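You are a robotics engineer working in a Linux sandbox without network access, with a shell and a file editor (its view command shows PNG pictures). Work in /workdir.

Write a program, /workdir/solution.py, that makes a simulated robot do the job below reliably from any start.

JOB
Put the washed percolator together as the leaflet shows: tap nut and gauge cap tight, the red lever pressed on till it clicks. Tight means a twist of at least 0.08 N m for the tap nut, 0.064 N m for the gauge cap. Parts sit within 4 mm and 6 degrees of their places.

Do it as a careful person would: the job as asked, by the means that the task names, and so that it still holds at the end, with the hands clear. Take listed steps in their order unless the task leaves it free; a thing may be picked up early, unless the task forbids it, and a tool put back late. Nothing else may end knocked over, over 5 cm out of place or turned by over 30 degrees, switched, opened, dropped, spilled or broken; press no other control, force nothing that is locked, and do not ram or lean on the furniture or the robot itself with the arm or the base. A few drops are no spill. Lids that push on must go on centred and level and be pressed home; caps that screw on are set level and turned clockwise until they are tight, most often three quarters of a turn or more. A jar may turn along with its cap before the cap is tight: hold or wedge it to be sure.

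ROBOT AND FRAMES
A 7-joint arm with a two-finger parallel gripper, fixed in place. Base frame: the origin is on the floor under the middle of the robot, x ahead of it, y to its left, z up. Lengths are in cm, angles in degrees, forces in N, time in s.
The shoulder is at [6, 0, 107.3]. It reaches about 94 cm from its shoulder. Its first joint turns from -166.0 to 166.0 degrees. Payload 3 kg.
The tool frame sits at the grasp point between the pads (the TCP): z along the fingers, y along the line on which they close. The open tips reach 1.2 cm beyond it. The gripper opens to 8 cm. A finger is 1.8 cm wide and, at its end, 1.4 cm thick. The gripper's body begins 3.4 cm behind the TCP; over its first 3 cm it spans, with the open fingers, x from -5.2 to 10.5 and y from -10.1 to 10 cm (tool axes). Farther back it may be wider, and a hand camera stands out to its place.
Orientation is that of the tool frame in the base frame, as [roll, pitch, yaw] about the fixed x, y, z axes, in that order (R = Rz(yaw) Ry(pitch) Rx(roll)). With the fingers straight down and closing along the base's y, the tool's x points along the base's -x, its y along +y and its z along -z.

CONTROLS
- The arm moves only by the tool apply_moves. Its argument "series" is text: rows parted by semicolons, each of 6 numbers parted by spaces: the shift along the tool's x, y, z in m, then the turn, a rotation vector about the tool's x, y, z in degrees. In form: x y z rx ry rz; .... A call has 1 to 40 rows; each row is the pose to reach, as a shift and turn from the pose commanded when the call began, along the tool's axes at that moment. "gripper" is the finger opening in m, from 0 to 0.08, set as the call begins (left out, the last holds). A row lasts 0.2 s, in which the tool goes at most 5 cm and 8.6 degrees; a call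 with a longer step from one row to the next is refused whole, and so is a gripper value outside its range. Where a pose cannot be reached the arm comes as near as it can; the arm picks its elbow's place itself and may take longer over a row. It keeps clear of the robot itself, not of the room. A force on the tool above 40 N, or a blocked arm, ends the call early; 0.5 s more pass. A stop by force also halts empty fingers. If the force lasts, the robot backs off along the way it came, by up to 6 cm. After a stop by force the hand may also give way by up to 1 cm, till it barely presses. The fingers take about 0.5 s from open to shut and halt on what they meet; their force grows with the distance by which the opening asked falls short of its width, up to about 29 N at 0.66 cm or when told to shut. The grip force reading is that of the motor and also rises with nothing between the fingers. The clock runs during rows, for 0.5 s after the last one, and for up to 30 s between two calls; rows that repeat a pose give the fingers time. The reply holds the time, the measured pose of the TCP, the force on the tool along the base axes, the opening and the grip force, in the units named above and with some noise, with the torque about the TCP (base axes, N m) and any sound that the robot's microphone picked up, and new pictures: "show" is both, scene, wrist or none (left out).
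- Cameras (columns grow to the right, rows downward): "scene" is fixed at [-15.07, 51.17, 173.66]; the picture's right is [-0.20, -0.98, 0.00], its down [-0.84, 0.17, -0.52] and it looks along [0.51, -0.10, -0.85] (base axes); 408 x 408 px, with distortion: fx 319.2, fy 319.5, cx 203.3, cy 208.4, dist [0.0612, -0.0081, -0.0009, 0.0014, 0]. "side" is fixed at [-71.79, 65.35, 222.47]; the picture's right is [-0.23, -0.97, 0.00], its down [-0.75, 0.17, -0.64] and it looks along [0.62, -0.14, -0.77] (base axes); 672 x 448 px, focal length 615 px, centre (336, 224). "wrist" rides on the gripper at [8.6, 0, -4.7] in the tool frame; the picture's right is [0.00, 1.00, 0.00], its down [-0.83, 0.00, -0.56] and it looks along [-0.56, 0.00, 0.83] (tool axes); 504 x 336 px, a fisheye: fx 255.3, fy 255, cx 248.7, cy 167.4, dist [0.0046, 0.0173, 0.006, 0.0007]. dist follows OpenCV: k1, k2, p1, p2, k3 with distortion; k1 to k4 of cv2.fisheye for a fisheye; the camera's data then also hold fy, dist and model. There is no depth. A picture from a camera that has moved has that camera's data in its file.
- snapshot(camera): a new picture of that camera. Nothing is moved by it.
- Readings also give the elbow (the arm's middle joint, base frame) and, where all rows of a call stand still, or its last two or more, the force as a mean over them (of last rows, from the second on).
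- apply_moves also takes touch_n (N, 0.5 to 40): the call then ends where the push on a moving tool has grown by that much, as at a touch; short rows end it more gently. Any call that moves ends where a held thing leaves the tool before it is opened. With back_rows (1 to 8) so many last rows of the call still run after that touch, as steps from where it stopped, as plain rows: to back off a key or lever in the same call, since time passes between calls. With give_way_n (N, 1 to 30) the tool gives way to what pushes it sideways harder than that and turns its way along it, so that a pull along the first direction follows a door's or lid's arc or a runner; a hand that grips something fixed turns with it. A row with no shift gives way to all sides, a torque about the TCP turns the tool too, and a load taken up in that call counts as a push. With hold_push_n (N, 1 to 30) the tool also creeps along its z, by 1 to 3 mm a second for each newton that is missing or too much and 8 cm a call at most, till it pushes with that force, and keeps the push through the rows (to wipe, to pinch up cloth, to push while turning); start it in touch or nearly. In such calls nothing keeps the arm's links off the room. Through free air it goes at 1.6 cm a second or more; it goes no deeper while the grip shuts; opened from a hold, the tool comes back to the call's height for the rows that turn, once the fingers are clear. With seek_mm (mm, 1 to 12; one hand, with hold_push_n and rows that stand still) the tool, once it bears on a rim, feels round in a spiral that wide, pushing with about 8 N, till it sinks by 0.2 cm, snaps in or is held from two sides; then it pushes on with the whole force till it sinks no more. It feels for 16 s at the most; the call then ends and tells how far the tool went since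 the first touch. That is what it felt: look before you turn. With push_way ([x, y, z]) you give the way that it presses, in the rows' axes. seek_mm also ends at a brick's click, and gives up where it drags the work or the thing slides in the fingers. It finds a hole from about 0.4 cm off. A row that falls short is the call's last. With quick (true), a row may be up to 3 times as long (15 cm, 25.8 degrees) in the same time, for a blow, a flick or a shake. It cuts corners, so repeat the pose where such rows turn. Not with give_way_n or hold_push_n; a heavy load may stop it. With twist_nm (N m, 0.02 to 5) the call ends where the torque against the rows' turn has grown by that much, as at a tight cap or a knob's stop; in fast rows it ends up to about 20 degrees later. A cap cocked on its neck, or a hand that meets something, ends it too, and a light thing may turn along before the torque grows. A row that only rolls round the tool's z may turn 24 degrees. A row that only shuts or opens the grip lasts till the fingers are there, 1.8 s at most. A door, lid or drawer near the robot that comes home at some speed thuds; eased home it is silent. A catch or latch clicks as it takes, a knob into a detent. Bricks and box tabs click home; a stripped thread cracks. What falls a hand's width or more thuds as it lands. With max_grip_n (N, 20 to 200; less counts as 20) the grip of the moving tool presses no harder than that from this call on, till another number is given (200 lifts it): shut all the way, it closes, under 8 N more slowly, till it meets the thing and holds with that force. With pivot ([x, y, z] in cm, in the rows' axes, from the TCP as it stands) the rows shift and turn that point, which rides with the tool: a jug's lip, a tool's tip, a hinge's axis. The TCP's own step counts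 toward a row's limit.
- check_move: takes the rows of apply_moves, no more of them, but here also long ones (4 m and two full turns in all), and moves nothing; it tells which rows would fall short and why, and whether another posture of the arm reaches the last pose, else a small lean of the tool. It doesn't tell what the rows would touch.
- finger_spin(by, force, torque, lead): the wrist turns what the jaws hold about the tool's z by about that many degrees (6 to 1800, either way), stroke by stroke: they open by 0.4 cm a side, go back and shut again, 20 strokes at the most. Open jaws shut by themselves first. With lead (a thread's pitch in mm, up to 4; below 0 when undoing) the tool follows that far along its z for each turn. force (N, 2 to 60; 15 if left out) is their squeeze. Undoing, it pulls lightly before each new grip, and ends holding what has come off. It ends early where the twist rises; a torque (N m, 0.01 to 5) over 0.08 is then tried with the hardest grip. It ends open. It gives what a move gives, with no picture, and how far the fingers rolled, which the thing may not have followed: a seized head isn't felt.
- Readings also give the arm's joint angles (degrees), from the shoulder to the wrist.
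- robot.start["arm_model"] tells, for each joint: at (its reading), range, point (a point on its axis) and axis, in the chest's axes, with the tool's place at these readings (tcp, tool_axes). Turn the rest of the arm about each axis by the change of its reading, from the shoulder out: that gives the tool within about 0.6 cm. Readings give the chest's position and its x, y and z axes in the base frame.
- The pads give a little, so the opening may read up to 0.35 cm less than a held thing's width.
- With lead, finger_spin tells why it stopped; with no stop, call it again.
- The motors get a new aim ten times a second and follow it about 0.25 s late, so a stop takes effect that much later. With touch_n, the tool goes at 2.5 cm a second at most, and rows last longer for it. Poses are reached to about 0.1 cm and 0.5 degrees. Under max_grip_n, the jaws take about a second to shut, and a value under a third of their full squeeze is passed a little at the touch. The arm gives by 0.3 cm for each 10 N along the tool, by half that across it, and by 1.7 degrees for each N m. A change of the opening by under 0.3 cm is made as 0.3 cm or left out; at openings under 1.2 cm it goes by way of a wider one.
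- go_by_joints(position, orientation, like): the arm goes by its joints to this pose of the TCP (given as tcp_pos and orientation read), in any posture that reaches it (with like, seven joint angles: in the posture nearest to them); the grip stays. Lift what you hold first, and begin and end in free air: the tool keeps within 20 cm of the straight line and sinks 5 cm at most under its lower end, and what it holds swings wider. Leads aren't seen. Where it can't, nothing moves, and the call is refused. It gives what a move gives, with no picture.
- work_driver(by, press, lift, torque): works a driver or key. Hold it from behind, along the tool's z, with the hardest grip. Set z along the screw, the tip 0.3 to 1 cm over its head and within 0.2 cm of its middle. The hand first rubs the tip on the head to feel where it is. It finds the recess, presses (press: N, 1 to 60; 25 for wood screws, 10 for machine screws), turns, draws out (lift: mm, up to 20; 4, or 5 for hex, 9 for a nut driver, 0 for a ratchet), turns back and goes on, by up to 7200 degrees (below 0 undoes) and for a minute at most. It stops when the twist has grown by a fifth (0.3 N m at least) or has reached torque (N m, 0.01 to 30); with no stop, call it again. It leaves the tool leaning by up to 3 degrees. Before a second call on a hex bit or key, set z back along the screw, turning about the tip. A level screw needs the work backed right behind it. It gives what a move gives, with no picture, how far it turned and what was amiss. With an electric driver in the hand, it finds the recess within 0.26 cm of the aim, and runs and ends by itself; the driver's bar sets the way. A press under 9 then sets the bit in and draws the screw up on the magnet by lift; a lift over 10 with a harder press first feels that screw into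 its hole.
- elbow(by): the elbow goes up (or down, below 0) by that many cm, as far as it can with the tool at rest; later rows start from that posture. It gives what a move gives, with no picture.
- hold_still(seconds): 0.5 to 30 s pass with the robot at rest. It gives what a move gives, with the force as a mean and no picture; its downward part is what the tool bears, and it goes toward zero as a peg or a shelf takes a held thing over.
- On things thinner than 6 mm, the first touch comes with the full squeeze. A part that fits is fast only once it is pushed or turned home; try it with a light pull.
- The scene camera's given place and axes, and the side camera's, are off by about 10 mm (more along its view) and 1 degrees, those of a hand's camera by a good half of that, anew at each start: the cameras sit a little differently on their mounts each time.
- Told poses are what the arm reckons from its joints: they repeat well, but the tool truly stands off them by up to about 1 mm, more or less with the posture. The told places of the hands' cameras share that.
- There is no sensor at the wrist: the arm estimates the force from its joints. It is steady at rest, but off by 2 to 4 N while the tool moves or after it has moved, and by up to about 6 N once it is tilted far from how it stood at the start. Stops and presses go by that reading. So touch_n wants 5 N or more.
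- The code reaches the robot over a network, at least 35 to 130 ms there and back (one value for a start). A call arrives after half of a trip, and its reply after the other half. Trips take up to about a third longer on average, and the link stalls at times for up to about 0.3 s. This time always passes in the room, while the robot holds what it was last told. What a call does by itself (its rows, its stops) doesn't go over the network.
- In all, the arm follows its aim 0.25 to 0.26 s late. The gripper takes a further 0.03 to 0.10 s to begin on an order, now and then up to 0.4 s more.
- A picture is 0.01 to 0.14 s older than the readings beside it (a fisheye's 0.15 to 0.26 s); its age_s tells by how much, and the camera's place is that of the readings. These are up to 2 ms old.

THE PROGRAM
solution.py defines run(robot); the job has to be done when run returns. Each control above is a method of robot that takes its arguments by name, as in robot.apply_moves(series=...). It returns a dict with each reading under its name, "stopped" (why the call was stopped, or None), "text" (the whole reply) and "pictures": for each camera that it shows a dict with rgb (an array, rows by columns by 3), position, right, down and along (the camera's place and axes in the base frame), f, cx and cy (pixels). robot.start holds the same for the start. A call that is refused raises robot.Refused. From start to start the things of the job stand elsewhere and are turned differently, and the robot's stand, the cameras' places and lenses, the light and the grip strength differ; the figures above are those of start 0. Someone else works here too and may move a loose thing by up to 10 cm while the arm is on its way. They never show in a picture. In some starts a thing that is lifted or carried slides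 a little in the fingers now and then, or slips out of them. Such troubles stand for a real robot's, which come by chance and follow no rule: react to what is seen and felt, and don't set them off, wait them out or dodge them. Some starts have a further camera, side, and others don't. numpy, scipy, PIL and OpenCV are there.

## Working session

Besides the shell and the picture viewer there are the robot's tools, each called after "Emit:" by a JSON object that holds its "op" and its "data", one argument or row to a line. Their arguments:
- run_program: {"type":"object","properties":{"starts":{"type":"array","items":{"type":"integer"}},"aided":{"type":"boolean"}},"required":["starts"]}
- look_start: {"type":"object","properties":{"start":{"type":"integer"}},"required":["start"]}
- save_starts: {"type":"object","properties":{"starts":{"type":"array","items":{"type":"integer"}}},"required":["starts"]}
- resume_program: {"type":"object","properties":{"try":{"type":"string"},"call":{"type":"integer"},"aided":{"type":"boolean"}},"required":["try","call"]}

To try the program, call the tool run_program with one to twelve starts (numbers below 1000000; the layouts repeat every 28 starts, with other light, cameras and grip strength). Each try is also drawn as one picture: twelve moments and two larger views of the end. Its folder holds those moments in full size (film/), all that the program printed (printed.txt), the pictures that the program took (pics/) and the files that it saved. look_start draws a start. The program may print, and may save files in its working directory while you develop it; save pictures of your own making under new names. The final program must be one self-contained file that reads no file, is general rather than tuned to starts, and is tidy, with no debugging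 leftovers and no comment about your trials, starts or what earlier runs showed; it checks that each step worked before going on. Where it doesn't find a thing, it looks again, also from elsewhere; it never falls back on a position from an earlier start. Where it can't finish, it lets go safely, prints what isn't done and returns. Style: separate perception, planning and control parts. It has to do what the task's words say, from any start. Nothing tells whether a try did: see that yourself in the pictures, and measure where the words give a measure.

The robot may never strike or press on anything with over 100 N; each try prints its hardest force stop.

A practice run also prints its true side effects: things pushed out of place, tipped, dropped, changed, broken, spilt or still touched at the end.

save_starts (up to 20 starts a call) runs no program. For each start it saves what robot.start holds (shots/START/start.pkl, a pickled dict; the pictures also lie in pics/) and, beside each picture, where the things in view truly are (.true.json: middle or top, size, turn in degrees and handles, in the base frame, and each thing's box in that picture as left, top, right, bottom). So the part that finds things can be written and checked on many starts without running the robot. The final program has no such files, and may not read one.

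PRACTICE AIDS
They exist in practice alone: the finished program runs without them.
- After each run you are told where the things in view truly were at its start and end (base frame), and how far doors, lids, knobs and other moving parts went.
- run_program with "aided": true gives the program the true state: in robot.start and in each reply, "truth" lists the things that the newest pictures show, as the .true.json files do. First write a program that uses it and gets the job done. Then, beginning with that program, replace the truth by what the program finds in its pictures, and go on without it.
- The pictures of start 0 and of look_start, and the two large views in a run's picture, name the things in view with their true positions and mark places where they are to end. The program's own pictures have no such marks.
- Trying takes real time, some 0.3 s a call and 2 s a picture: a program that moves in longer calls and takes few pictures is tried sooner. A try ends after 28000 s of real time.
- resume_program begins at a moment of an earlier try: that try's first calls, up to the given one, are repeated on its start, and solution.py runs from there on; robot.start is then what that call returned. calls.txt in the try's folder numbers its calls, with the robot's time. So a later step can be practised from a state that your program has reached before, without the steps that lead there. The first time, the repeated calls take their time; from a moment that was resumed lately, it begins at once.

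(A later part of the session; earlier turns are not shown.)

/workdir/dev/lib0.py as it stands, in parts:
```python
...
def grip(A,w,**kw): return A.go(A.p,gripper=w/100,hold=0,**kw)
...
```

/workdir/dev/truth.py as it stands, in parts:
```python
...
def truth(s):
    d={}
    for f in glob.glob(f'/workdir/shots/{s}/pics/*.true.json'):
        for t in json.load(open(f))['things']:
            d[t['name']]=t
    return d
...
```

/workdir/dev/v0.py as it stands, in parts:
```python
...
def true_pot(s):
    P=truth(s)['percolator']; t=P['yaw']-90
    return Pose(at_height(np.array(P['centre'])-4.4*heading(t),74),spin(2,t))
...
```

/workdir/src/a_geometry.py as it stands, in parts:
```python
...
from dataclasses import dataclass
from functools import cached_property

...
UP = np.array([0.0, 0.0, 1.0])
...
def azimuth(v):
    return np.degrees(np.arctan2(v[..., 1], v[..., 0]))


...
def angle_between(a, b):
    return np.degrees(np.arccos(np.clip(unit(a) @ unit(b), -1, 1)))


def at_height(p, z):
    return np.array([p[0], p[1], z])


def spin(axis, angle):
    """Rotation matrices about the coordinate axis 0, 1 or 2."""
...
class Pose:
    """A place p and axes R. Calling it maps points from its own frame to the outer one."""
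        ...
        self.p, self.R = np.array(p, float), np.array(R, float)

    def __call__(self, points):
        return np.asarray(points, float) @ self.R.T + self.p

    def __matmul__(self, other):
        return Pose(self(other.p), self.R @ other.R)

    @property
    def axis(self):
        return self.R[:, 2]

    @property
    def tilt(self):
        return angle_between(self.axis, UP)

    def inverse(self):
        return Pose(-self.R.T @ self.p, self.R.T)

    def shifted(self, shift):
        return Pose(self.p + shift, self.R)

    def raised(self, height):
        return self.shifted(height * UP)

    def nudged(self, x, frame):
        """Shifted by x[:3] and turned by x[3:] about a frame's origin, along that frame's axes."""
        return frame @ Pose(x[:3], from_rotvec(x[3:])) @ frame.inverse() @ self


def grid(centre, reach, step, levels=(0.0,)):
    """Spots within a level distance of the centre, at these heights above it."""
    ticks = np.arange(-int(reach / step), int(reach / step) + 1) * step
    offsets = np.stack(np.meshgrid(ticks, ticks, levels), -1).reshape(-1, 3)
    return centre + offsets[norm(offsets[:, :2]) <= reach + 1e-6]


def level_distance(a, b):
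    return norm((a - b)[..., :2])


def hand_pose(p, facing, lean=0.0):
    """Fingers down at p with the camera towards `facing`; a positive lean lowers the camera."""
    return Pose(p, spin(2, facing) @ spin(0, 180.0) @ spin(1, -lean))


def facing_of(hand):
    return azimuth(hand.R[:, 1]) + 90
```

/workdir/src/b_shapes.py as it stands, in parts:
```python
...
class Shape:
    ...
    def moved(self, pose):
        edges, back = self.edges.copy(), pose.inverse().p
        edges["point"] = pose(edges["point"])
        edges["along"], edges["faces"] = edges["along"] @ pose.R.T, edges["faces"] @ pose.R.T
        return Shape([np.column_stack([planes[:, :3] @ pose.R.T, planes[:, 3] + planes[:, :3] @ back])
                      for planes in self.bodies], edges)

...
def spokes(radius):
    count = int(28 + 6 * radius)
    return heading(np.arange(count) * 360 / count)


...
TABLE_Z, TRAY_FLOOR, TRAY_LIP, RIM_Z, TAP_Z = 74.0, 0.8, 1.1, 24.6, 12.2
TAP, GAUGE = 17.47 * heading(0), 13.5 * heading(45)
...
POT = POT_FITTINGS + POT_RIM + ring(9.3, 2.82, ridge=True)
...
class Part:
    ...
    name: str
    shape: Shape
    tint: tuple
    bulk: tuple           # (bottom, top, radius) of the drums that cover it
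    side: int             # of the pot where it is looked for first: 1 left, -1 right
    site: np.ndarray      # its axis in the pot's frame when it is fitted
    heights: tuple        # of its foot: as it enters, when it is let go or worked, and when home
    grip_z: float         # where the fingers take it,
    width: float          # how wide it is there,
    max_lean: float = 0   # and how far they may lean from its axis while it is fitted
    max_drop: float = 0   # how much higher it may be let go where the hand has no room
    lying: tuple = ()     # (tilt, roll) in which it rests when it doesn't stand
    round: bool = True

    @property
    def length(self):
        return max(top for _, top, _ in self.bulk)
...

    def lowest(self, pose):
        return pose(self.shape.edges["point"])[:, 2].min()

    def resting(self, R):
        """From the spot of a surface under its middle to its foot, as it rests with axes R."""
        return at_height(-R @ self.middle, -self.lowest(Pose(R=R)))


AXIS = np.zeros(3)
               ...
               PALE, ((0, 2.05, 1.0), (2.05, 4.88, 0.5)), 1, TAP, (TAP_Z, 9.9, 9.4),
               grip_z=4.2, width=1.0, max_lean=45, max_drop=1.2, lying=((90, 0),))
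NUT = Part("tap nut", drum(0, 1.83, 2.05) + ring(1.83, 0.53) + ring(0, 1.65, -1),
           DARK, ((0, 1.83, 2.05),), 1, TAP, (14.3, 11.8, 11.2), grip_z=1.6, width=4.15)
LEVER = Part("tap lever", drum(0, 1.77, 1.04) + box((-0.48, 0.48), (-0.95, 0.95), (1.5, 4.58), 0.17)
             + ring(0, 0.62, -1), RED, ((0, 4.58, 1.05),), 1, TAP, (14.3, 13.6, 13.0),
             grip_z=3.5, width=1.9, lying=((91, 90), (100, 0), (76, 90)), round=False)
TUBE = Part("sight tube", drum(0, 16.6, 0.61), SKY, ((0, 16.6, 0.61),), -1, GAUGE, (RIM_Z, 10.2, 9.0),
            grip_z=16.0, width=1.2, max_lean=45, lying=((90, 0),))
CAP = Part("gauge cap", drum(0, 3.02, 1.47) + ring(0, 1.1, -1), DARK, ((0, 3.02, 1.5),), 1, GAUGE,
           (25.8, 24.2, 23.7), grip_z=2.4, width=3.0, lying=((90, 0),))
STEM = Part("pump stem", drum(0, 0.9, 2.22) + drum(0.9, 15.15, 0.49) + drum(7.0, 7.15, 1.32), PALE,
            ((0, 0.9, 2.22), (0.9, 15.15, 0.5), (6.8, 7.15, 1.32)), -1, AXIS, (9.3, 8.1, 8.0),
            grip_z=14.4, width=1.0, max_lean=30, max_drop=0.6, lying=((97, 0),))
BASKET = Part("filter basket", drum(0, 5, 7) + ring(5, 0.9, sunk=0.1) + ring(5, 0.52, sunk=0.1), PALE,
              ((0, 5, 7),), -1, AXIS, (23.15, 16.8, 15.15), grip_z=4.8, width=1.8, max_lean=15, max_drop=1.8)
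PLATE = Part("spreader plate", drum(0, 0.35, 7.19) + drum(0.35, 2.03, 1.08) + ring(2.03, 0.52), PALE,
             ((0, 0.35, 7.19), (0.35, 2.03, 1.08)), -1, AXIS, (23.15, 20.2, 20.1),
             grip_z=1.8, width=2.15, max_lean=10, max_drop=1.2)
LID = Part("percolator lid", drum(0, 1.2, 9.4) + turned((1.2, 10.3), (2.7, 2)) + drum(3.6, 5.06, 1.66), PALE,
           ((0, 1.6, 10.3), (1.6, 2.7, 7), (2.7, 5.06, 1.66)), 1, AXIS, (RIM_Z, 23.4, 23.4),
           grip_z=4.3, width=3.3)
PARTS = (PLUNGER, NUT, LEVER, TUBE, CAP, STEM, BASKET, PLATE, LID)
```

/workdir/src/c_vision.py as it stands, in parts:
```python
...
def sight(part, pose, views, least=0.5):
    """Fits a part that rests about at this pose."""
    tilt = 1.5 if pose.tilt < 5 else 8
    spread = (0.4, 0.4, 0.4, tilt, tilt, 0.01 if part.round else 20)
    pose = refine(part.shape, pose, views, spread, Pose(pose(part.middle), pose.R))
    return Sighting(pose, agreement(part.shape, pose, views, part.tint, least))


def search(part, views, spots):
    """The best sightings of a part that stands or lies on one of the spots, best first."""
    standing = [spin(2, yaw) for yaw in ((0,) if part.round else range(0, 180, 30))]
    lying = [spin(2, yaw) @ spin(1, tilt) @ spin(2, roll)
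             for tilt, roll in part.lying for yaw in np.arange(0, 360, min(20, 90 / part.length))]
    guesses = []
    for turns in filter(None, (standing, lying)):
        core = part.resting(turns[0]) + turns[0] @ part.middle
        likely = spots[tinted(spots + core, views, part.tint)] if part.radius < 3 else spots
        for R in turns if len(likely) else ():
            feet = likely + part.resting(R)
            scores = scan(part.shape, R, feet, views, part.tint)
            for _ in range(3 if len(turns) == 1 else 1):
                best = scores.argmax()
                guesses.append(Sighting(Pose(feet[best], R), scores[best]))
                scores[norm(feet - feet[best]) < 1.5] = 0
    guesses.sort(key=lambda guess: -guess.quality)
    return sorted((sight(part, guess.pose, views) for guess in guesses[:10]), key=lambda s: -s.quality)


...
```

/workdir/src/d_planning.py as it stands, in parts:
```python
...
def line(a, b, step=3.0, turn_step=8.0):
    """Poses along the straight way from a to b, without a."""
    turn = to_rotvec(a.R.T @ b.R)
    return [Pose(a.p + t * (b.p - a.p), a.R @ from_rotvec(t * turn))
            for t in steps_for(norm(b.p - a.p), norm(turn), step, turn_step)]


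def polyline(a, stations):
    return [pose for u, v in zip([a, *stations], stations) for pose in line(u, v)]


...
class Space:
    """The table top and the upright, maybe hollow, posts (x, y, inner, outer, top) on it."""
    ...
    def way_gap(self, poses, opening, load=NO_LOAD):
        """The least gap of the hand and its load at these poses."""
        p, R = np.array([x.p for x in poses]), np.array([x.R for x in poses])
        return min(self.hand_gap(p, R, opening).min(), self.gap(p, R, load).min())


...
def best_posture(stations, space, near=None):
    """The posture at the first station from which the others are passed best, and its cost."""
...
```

View /workdir/view/a.png

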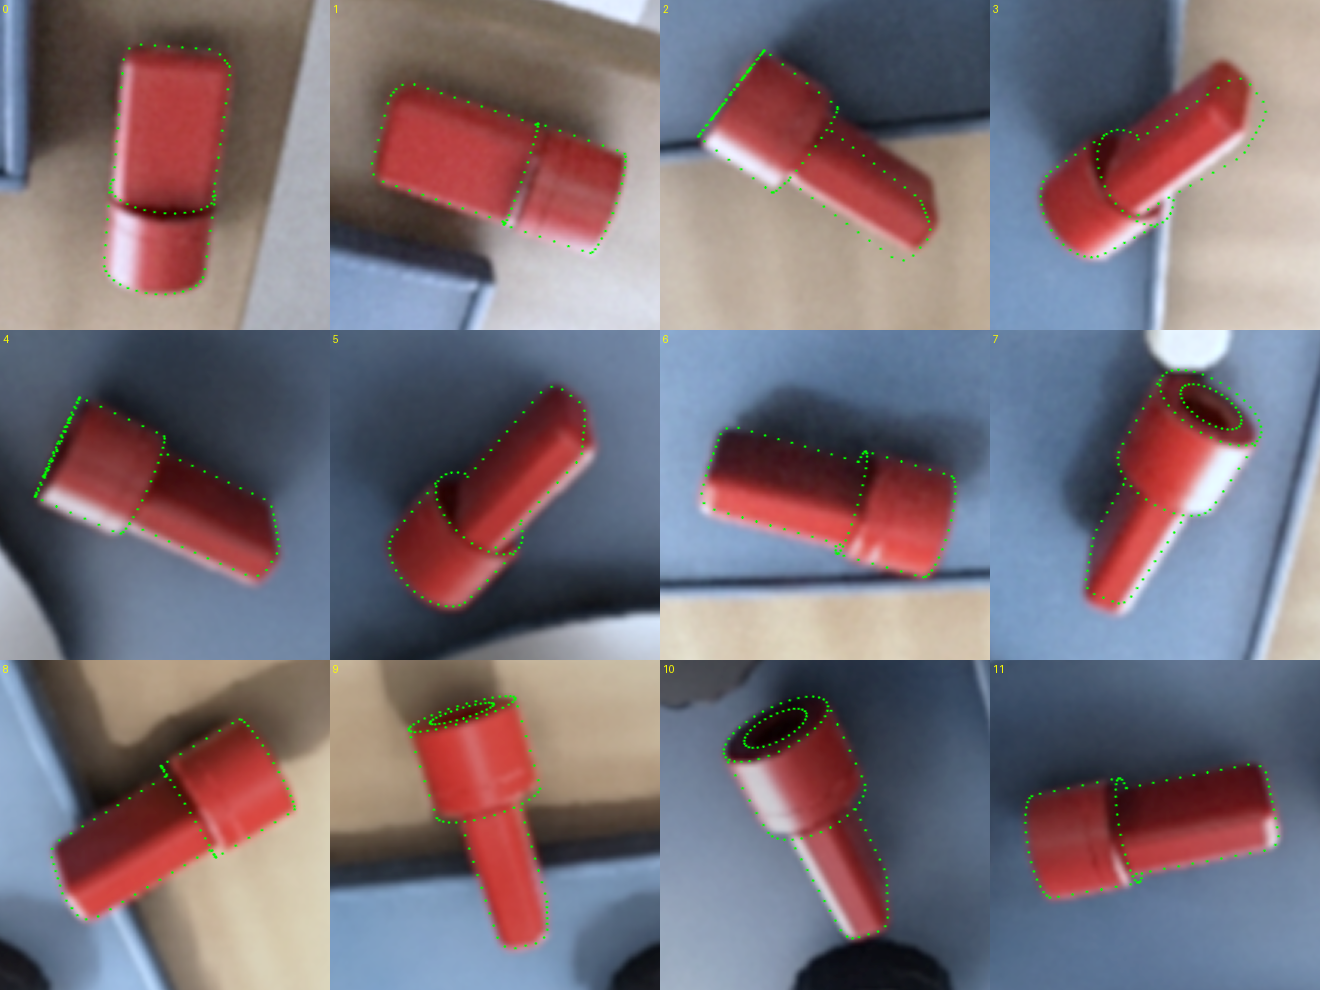

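```bash
cd /workdir; python3 - <<'E'
s=open('src/c_vision.py').read()
s=s.replace('''    return sorted((sight(part, guess.pose, views) for guess in guesses[:10]), key=lambda s: -s.quality)
''','''    found = sorted((sight(part, guess.pose, views) for guess in guesses[:10]), key=lambda s: -s.quality)
    if found and found[0].pose.tilt > 45:
        best = found[0].pose
        for turn in 8 * np.concatenate([np.eye(3), -np.eye(3)]):
            found.append(sight(part, best.nudged([0, 0, 0, *turn], Pose(best(part.middle), best.R)), views))
    return sorted(found, key=lambda s: -s.quality)
''')
open('src/c_vision.py','w').write(s)
s=open('src/b_shapes.py').read()
s=s.replace("width: float          # how wide it is there,","widths: tuple         # how wide it is there and wherever else it may be held,")
s=s.replace("width=1.0, max_lean=45","widths=(1.0, 2.0), max_lean=45").replace("width=4.15","widths=(4.15,)").replace("width=1.9,","widths=(1.9, 0.96, 2.08),").replace("width=1.2,","widths=(1.2,),").replace("width=3.0,","widths=(3.0,),").replace("width=1.0, max_lean=30","widths=(1.0,), max_lean=30").replace("width=1.8,","widths=(1.8,),").replace("width=2.15","widths=(2.15,)").replace("width=3.3","widths=(3.3,)")
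s=s.replace("((0, 4.58, 1.05),)","((0, 1.77, 1.05), (1.77, 4.58, 1.0))")
s=s.replace('''    def lowest(self, pose):''','''    @property
    def opening(self):
        return max(self.widths) + 1.8

    def lowest(self, pose):''')
open('src/b_shapes.py','w').write(s)
E
cat > src/d2_grasps.py <<'E'
# ======================================================================================
# Planning: what is known of the table, where to look from, and how to take and set a part
# ======================================================================================

LEFT, FRONT, RIGHT = 1, 0, -1
# For each side of the pot: its middle in the pot's frame, its reach, and the camera's distance.
SIDES = {LEFT: ((11, -31, 0), 26, 34), FRONT: ((14, 0, 0), 22, 36), RIGHT: ((-2, 32, 0), 30, 40)}
# Posts in the pot's frame: wall, tap and its pipe, gauge and its bracket, handles, and the
# stretch of table with the leaflet, which the arm stays out of.
POT_POSTS = np.array([(0, 0, 9.7, 10.1, RIM_Z), (*TAP[:2], 0, 1.65, TAP_Z), (13.5, 0, 0, 1.5, 11.4),
                      (*GAUGE[:2], 0, 1.2, RIM_Z), (*(0.83 * GAUGE[:2]), 0, 1.2, RIM_Z - 0.6),
                      *((x, y, 0, 1.9, 22.5) for x in (-2.2, 0, 2.2) for y in (-12.2, 12.2)),
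                      (-52, -31, 0, 32, 34)])
STROKE = 44.0    # the hand turns this far beside the pot's wall


def balls(part):
    """Balls (x, y, z, radius) that cover a part, in its own frame."""
    cover = []
    for bottom, top, radius in part.bulk:
        size = min(radius, 1.1)
        ends = np.clip([bottom + size / 2, top - size / 2], bottom, top)
        for z in np.linspace(*ends, int((top - bottom) / 1.5) + 2):
            rim = (radius - size) * (spokes(0)[::2 if radius > 3 else 7] if radius > size else [AXIS])
            cover += [(x, y, z, size) for x, y, _ in np.array(rim)]
    return np.array(cover)


def moved_balls(cover, pose):
    return np.column_stack([pose(cover[:, :3]), cover[:, 3]])


class Scene:
    """Where the pot and the parts were last seen, and which parts are fitted."""

    def __init__(self):
        self.pot, self.poses, self.fitted, self.fixtures = None, {}, [], []

    @property
    def table(self):
        return self.pot.p[2]

    @property
    def front(self):
        return azimuth(self.pot.R[:, 0])

    def seat(self, part, height):
        """The place of a part's foot at a height on its way home."""
        if part in (BASKET, PLATE):
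            return at_height(self.poses[STEM](STEM.length * UP), self.table + height)
        return self.pot(part.site + height * UP)

    def assembly(self):
        """The pot with the parts that are fitted."""
        return sum((part.shape.moved(self.poses[part]) for part in self.fitted), POT.moved(self.pot))

    def open_spots(self, part, centre, reach, step):
        """Spots at the heights of table and tray that neither the pot nor another part takes."""
        spots = grid(at_height(centre, self.table), reach, step, (0, TRAY_FLOOR))
        free = level_distance(spots, self.pot.p) > RIM_Z / 2.5
        for other, pose in self.poses.items():
            if other.radius > part.radius and pose.tilt < 30:
                free &= level_distance(spots, pose.p) > other.radius
        return spots[free]

    def space(self, without=None):
        posts = [(*self.pot([x, y, 0])[:2], inner, outer, self.table + top)
                 for x, y, inner, outer, top in POT_POSTS] + self.fixtures
        for part, pose in self.poses.items():
            if part is without:
                continue
            if pose.tilt < 5:
                posts += [(*pose(top * UP)[:2], 0, radius, pose.p[2] + top) for _, top, radius in part.bulk]
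            else:
                posts += [(x, y, 0, r, z + r) for x, y, z, r in moved_balls(balls(part), pose)]
        return Space(self.table + TRAY_LIP, posts)


@dataclass
class Option:
    """Stations for the hand, which works at the second, and what speaks against them."""
    penalty: float
    stations: list
    posture: np.ndarray = None

    @property
    def hand(self):
        return self.stations[1]


def cheapest(options, space, opening, near, room=0.0, limit=16.0):
    """The option that hand and arm pass best, with its whole cost as its penalty; or None."""
    best = None
    for option in sorted(options, key=lambda option: option.penalty):
        if option.penalty > limit - 0.5:
            break
        gap = space.way_gap([option.stations[0], *polyline(option.stations[0], option.stations[1:])], opening)
        if gap > room:
            q, cost = best_posture(option.stations, space, near)
            if q is not None:
                cost += option.penalty + max(0, room + 1 - gap) + np.abs(q - near).max() / 200
                if cost < limit:
                    best, limit = Option(cost, option.stations, q), cost
    return best


def viewpoints(mount, target, distance, facing, lean, screen):
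    """Hand poses from which the camera looks at a target that the screen doesn't hide."""
    for extra, more_lean, turn in product((0, 3, 6, 10, 15), (0, 15, -15, 30, -30), (0, -20, 20, -45, 45)):
        hand = hand_pose(AXIS, facing + turn, lean + more_lean)
        hand = hand.shifted(target - (hand @ mount)((distance + extra) * UP))
        camera = hand @ mount
        if screen.entry(camera.p, camera.axis) > distance + extra - 2:
            yield Option(extra / 3 + abs(more_lean) / 20 + abs(turn) / 20, [hand])


def approach(hand, penalty):
    """Comes in along the fingers, and leaves straight up."""
    return Option(penalty, [hand.shifted(-4.5 * hand.axis).raised(1 + hand.axis[2]), hand, hand.raised(5)])


def standing_holds(part, pose, max_lean, keyed):
    """Lists of ways to take a standing part; all in one list give the same hold on it."""
    facings = range(0, 360, 15 if part.round else 180 if keyed else 90)
    for lean, short in product((0, -5, 5, -10, 10, -15, 15, -22, 22, -30, 30, -37, 37, -45, 45), (0, 0.5)):
        if abs(lean) <= max_lean and (abs(lean) >= 22 or not short):
            hands = [pose @ hand_pose((part.grip_z + short / 2) * UP, facing, lean) for facing in facings]
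            yield [approach(hand.shifted(-short * hand.axis), abs(lean) / 8 + 4 * short) for hand in hands]


def end_holds(part, pose):
    """Ways to take a lying part from its top end, leaning far enough to stand it up."""
    point = pose(part.grip_z * UP)
    point[2] = max(point[2], part.lowest(pose) + 1.65)
    for lean in (52, 48, 44):
        yield [approach(hand_pose(point, azimuth(-pose.axis), -lean), (52 - lean) / 8)]


def waist_holds(part, pose):
    """Ways to take a lying part from straight above."""
    point = pose(np.mean(part.bulk[0][:2]) * UP)
    point[2] = max(point[2], part.lowest(pose) + 1.45)
    for turn in (0, 180):
        yield [approach(hand_pose(point, azimuth(pose.axis) + turn), 0)]


def placing(grip, foot, facing, ease=0.0):
    """The hand's pose that stands a held part on its foot, short of upright by `ease`."""
    R = spin(2, facing - facing_of(grip.inverse())) @ grip.R.T @ spin(1, ease)
    return Pose(foot - R @ grip.p, R)


def seatings(scene, part, grip):
    """Ways to bring a held part down on its seat."""
    entry, release, _ = part.heights
    facings = {NUT: [STROKE / 2], LEVER: [0, 180]}.get(part, np.arange(0, 360, 15))
    for drop, facing in product(np.arange(0, part.max_drop + 0.1, 0.3), facings):
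        hand = placing(grip, scene.seat(part, release + drop), scene.front + facing)
        stations = [hand.raised(max(entry, 0 if part.site.any() else RIM_Z - 1) + 3 - release - drop), hand]
        if part is NUT:
            stations.append(Pose(hand.p, hand.R @ spin(2, STROKE)).raised(-0.7))
        yield Option(2 * drop, stations + stations[:1])


def standings(part, grip, spots):
    """Ways to stand a held part on one of the spots; a squat one rights itself from a tilt."""
    leans = angle_between(-grip.axis, UP) > 30 and part.length < 6
    for (rank, spot), facing, ease in product(enumerate(spots), range(0, 360, 30), (0, 4, 8, 12) if leans else (0,)):
        hand = placing(grip, spot, facing, ease)
        hand = hand.raised(spot[2] - part.lowest(hand @ grip))
        yield Option(rank / 8 + ease / 3, [hand.raised(4), hand, hand.shifted(-4 * hand.axis).raised(1)])


def layings(part, grip, spots, space, near):
    """Ways to lay a held part on one of the spots so that it can then be taken by its end."""
    for (rank, spot), way in product(enumerate(spots[:4]), range(0, 360, 30)):
        R = spin(2, way) @ spin(1, part.lying[0][0])
        rest = Pose(spot + part.resting(R), R)
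        after = cheapest(sum(end_holds(part, rest), []), space, part.opening, near, limit=8)
        if after:
            hand = hand_pose(AXIS, way + azimuth(grip.axis))
            hand = hand.shifted(spot - at_height((hand @ grip)(part.middle), part.lowest(hand @ grip)))
            yield Option(rank / 8 + after.penalty, [hand.raised(4), hand, hand.raised(4)])


def plan_transfer(part, pose, holds, places, space, near):
    """The best pair of options to take a part with one of the holds and to set it; or None."""
    best, limit = None, 24.0
    for options in sorted(holds, key=lambda options: options[0].penalty):
        take = cheapest(options, space, part.opening, near, limit=min(limit, 16))
        put = take and cheapest(places(take.hand.inverse() @ pose), space, part.opening, take.posture,
                                limit=limit - take.penalty)
        if put:
            best, limit = (take, put), take.penalty + put.penalty
    return best


E
git mv src/d2_grasps.py src/d_z.py 2>/dev/null || mv src/d2_grasps.py src/d_zgrasps.py
sed -i 's/^from functools import cached_property/from functools import cached_property\nfrom itertools import product/' src/a_geometry.py
cat > dev/q1.py <<'E'
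exec(open('/workdir/dev/v0.py').read())
near=np.array([16,-20,0,130,0,60,15.])
for s in map(int,sys.argv[1:]):
    t0=time.time(); d=truth(s); sc=Scene(); sc.pot=true_pot(s); line=[]
    for p in PARTS:
        t=d[p.name]; sc.poses[p]=Pose(at_height(t['centre'],t['foot_top_z'][0] if t['tilt']<20 else 74.8),spin(2,t['yaw']))
    for p in PARTS:
        S=sc.space(p); P=sc.poses[p]
        r=plan_transfer(p,P,standing_holds(p,P,p.max_lean,True),lambda g:seatings(sc,p,g),S,near); tag=''
        if not r:
            spots=[sc.pot([14,-31+k,.8]) for k in (0,5,-5)]; tag='*'
            r=plan_transfer(p,P,standing_holds(p,P,45,False),lambda g:standings(p,g,spots),S,near)
        if r:
            lean=(r[0].hand.inverse()@P).R[2,0]; lean=np.degrees(np.arcsin(r[0].hand.R[2,0]))
            drop=(r[1].hand@r[0].hand.inverse()@P).p[2]-74-p.heights[1]
            line.append('%s%s %.0f/%.0f%s%s'%(tag,p.name.split()[1][:3],r[0].penalty,r[1].penalty,' L%d'%round(-lean) if abs(lean)>1 else '',' d%.1f'%drop if drop>.1 else ''))
        else: line.append(p.name+' NONE')
        sc.poses[p]=Pose(sc.seat(p,p.heights[2]),sc.pot.R); sc.fitted.append(p)
    print(s,' | '.join(line),'%.0fs'%(time.time()-t0),flush=True)
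E
(timeout 560 python3 dev/q1.py $(seq 0 13) > /tmp/o1 2>&1 &  timeout 560 python3 dev/q1.py $(seq 14 27) > /tmp/o2 2>&1; wait); cat /tmp/o1 /tmp/o2
```

```text
Traceback (most recent call last):
  File "/workdir/dev/q1.py", line 9, in <module>
    r=plan_transfer(p,P,standing_holds(p,P,p.max_lean,True),lambda g:seatings(sc,p,g),S,near); tag=''
  File "/workdir/src/d_zgrasps.py", line 190, in plan_transfer
    take = cheapest(options, space, part.opening, near, limit=min(limit, 16))
  File "/workdir/src/d_zgrasps.py", line 97, in cheapest
    gap = space.way_gap([option.stations[0], *polyline(option.stations[0], option.stations[1:])], opening)
                                              ~~~~~~~~^^^^^^^^^^^^^^^^^^^^^^^^^^^^^^^^^^^^^^^^^
  File "/workdir/src/d_planning.py", line 121, in polyline
    return [pose for u, v in zip([a, *stations], stations) for pose in line(u, v)]
                                                                       ~~~~^^^^^^
TypeError: 'list' object is not callable
Traceback (most recent call last):
  File "/workdir/dev/q1.py", line 9, in <module>
    r=plan_transfer(p,P,standing_holds(p,P,p.max_lean,True),lambda g:seatings(sc,p,g),S,near); tag=''
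  File "/workdir/src/d_zgrasps.py", line 190, in plan_transfer
    take = cheapest(options, space, part.opening, near, limit=min(limit, 16))
  File "/workdir/src/d_zgrasps.py", line 97, in cheapest
    gap = space.way_gap([option.stations[0], *polyline(option.stations[0], option.stations[1:])], opening)
                                              ~~~~~~~~^^^^^^^^^^^^^^^^^^^^^^^^^^^^^^^^^^^^^^^^^
  File "/workdir/src/d_planning.py", line 121, in polyline
    return [pose for u, v in zip([a, *stations], stations) for pose in line(u, v)]
                                                                       ~~~~^^^^^^
TypeError: 'list' object is not callable
```

```bash
cd /workdir; sed -i 's/line=\[\]/out=[]/; s/line\.append/out.append/g; s/join(line)/join(out)/' dev/q1.py
(timeout 560 python3 dev/q1.py $(seq 0 13) > /tmp/o1 2>&1 &  timeout 560 python3 dev/q1.py $(seq 14 27) > /tmp/o2 2>&1; wait); cat /tmp/o1 /tmp/o2
```

```text
0 plu 0/1 | nut 0/2 | lev 1/0 | tub 0/0 | cap 0/0 | ste 6/2 L-30 d0.6 | bas 3/2 L-15 d0.6 | pla 0/1 | lid 0/0 6s
1 plu 0/1 | nut 0/2 | lev 0/0 | tub 0/0 | cap 0/0 | ste 4/1 L-22 | bas 5/1 L5 | pla 0/1 | lid 0/0 5s
2 plu 1/0 L5 | nut 0/2 | lev 0/0 | tub 0/0 | cap 0/1 | ste 2/1 L10 | bas 2/2 L-10 d0.3 | pla 0/1 | lid 0/0 5s
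3 plu 0/2 | nut 0/3 | lev 0/1 | tub 0/0 | cap 0/0 | ste 0/0 | bas 2/2 L-15 d0.6 | pla 0/1 | lid 0/0 5s
4 plu 1/1 L5 | nut 0/2 | lev 0/0 | tub 0/0 | cap 0/0 | ste 0/0 | bas 2/2 L-15 d0.6 | pla 0/1 | lid 0/0 5s
5 plu 1/1 L5 | nut 0/2 | lev 0/0 | tub 0/0 | cap 0/0 | ste 4/1 L-22 | bas 4/2 L-15 d0.6 | pla 0/1 | lid 0/0 6s
6 plu 0/1 | nut 0/2 | lev 0/1 | tub 0/0 | cap 1/0 | ste 0/0 | bas 4/1 L5 | pla 0/1 | lid 0/1 6s
7 plu 0/1 | nut 0/2 | lev 0/1 | tub 1/0 | cap 0/0 | ste 1/0 L5 | bas 3/2 L-15 d0.6 | pla 0/1 | lid 0/1 8s
8 plu 0/1 | nut 0/3 | lev 0/1 | tub 0/0 | cap 0/0 | ste 4/1 L-22 | bas 2/2 L-15 d0.6 | pla 0/1 | lid 0/0 7s
9 plu 0/1 | nut 0/2 | lev 0/0 | tub 0/0 | cap 0/0 | ste 0/0 | bas 3/2 L-15 d0.6 | pla 0/1 | lid 0/0 5s
10 plu 0/1 | nut 0/2 | lev 0/0 | tub 0/0 | cap 0/0 | ste 5/2 L-30 d0.6 | bas 3/2 L-15 d0.6 | pla 0/0 | lid 0/0 5s
11 plu 0/1 | nut 0/2 | lev 0/1 | tub 0/0 | cap 0/0 | ste 6/1 L-22 | bas 2/2 L-15 d0.6 | pla 0/1 | lid 0/0 7s
12 plu 0/1 | nut 0/2 | lev 0/0 | tub 0/0 | cap 0/0 | ste 0/0 | bas 2/2 L-15 d0.6 | pla 0/1 | lid 0/0 5s
13 plu 0/1 | nut 0/4 | lev 0/1 | tub 1/1 L-5 | cap 0/0 | ste 3/1 L-15 | bas 2/2 L-15 d0.6 | pla 0/1 | lid 0/0 8s
14 plu 0/1 | nut 1/2 | lev 0/1 | tub 0/0 | cap 0/0 | ste 0/0 | bas 2/2 L-15 d0.6 | pla 0/1 | lid 0/0 4s
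15 plu 0/1 | nut 0/2 | lev 0/0 | tub 0/0 | cap 0/0 | ste 6/0 L-22 | bas 4/2 L10 d0.6 | pla 0/1 | lid 0/0 4s
16 plu 0/1 | nut 0/2 | lev 0/0 | tub 0/0 | cap 0/2 | *ste 10/0 L37 | bas 4/2 L-15 d0.6 | pla 0/1 | lid 0/0 6s
17 plu 0/1 | nut 0/2 | lev 0/0 | tub 1/0 L-5 | cap 0/0 | ste 1/0 L5 | bas 4/2 L-15 d0.6 | pla 0/1 | lid 0/0 5s
18 plu 0/1 | nut 0/2 | lev 0/0 | tub 0/0 | cap 0/0 | ste 4/1 L-22 | bas 4/2 L-15 d0.6 | pla 0/1 | lid 0/0 5s
19 plu 0/1 | nut 0/2 | lev 0/0 | tub 0/0 | cap 0/0 | *ste 6/1 L45 | bas 5/2 L-15 d0.6 | pla 0/1 | lid 0/0 5s
20 plu 0/1 | nut 0/2 | lev 1/1 | tub 0/0 | cap 0/0 | ste 1/0 L-5 | bas 3/2 L-15 d0.6 | pla 0/1 | lid 0/0 7s
21 plu 1/0 L5 | nut 0/2 | lev 0/1 | tub 0/0 | cap 0/1 | ste 0/0 | bas 2/2 L-15 d0.6 | pla 0/1 | lid 0/0 5s
22 plu 1/1 L5 | nut 0/3 | lev 0/1 | tub 0/0 | cap 0/0 | ste 0/1 | bas 1/1 | pla 0/1 | lid 0/1 4s
23 plu 0/1 | nut 0/3 | lev 0/1 | tub 0/0 | cap 0/0 | ste 2/1 L10 | bas 2/1 L5 | pla 1/1 L-5 | lid 0/1 7s
24 plu 0/1 | nut 0/2 | lev 0/0 | tub 0/0 | cap 0/0 | ste 0/0 | bas 2/1 | pla 0/1 | lid 0/0 4s
25 plu 0/1 | nut 0/2 | lev 0/1 | tub 0/0 | cap 0/0 | ste 1/0 L5 | bas 2/1 L-5 | pla 0/0 | lid 0/0 4s
26 plu 1/1 L5 | nut 0/2 | lev 0/2 | tub 0/0 | cap 0/0 | ste 2/1 L10 | bas 4/1 L5 | pla 0/1 | lid 0/0 5s
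27 plu 1/1 L5 | nut 0/2 | lev 0/2 | tub 0/1 | cap 0/0 | ste 7/1 L-22 | bas 3/2 L-15 d0.6 | pla 0/1 | lid 0/0 7s
```

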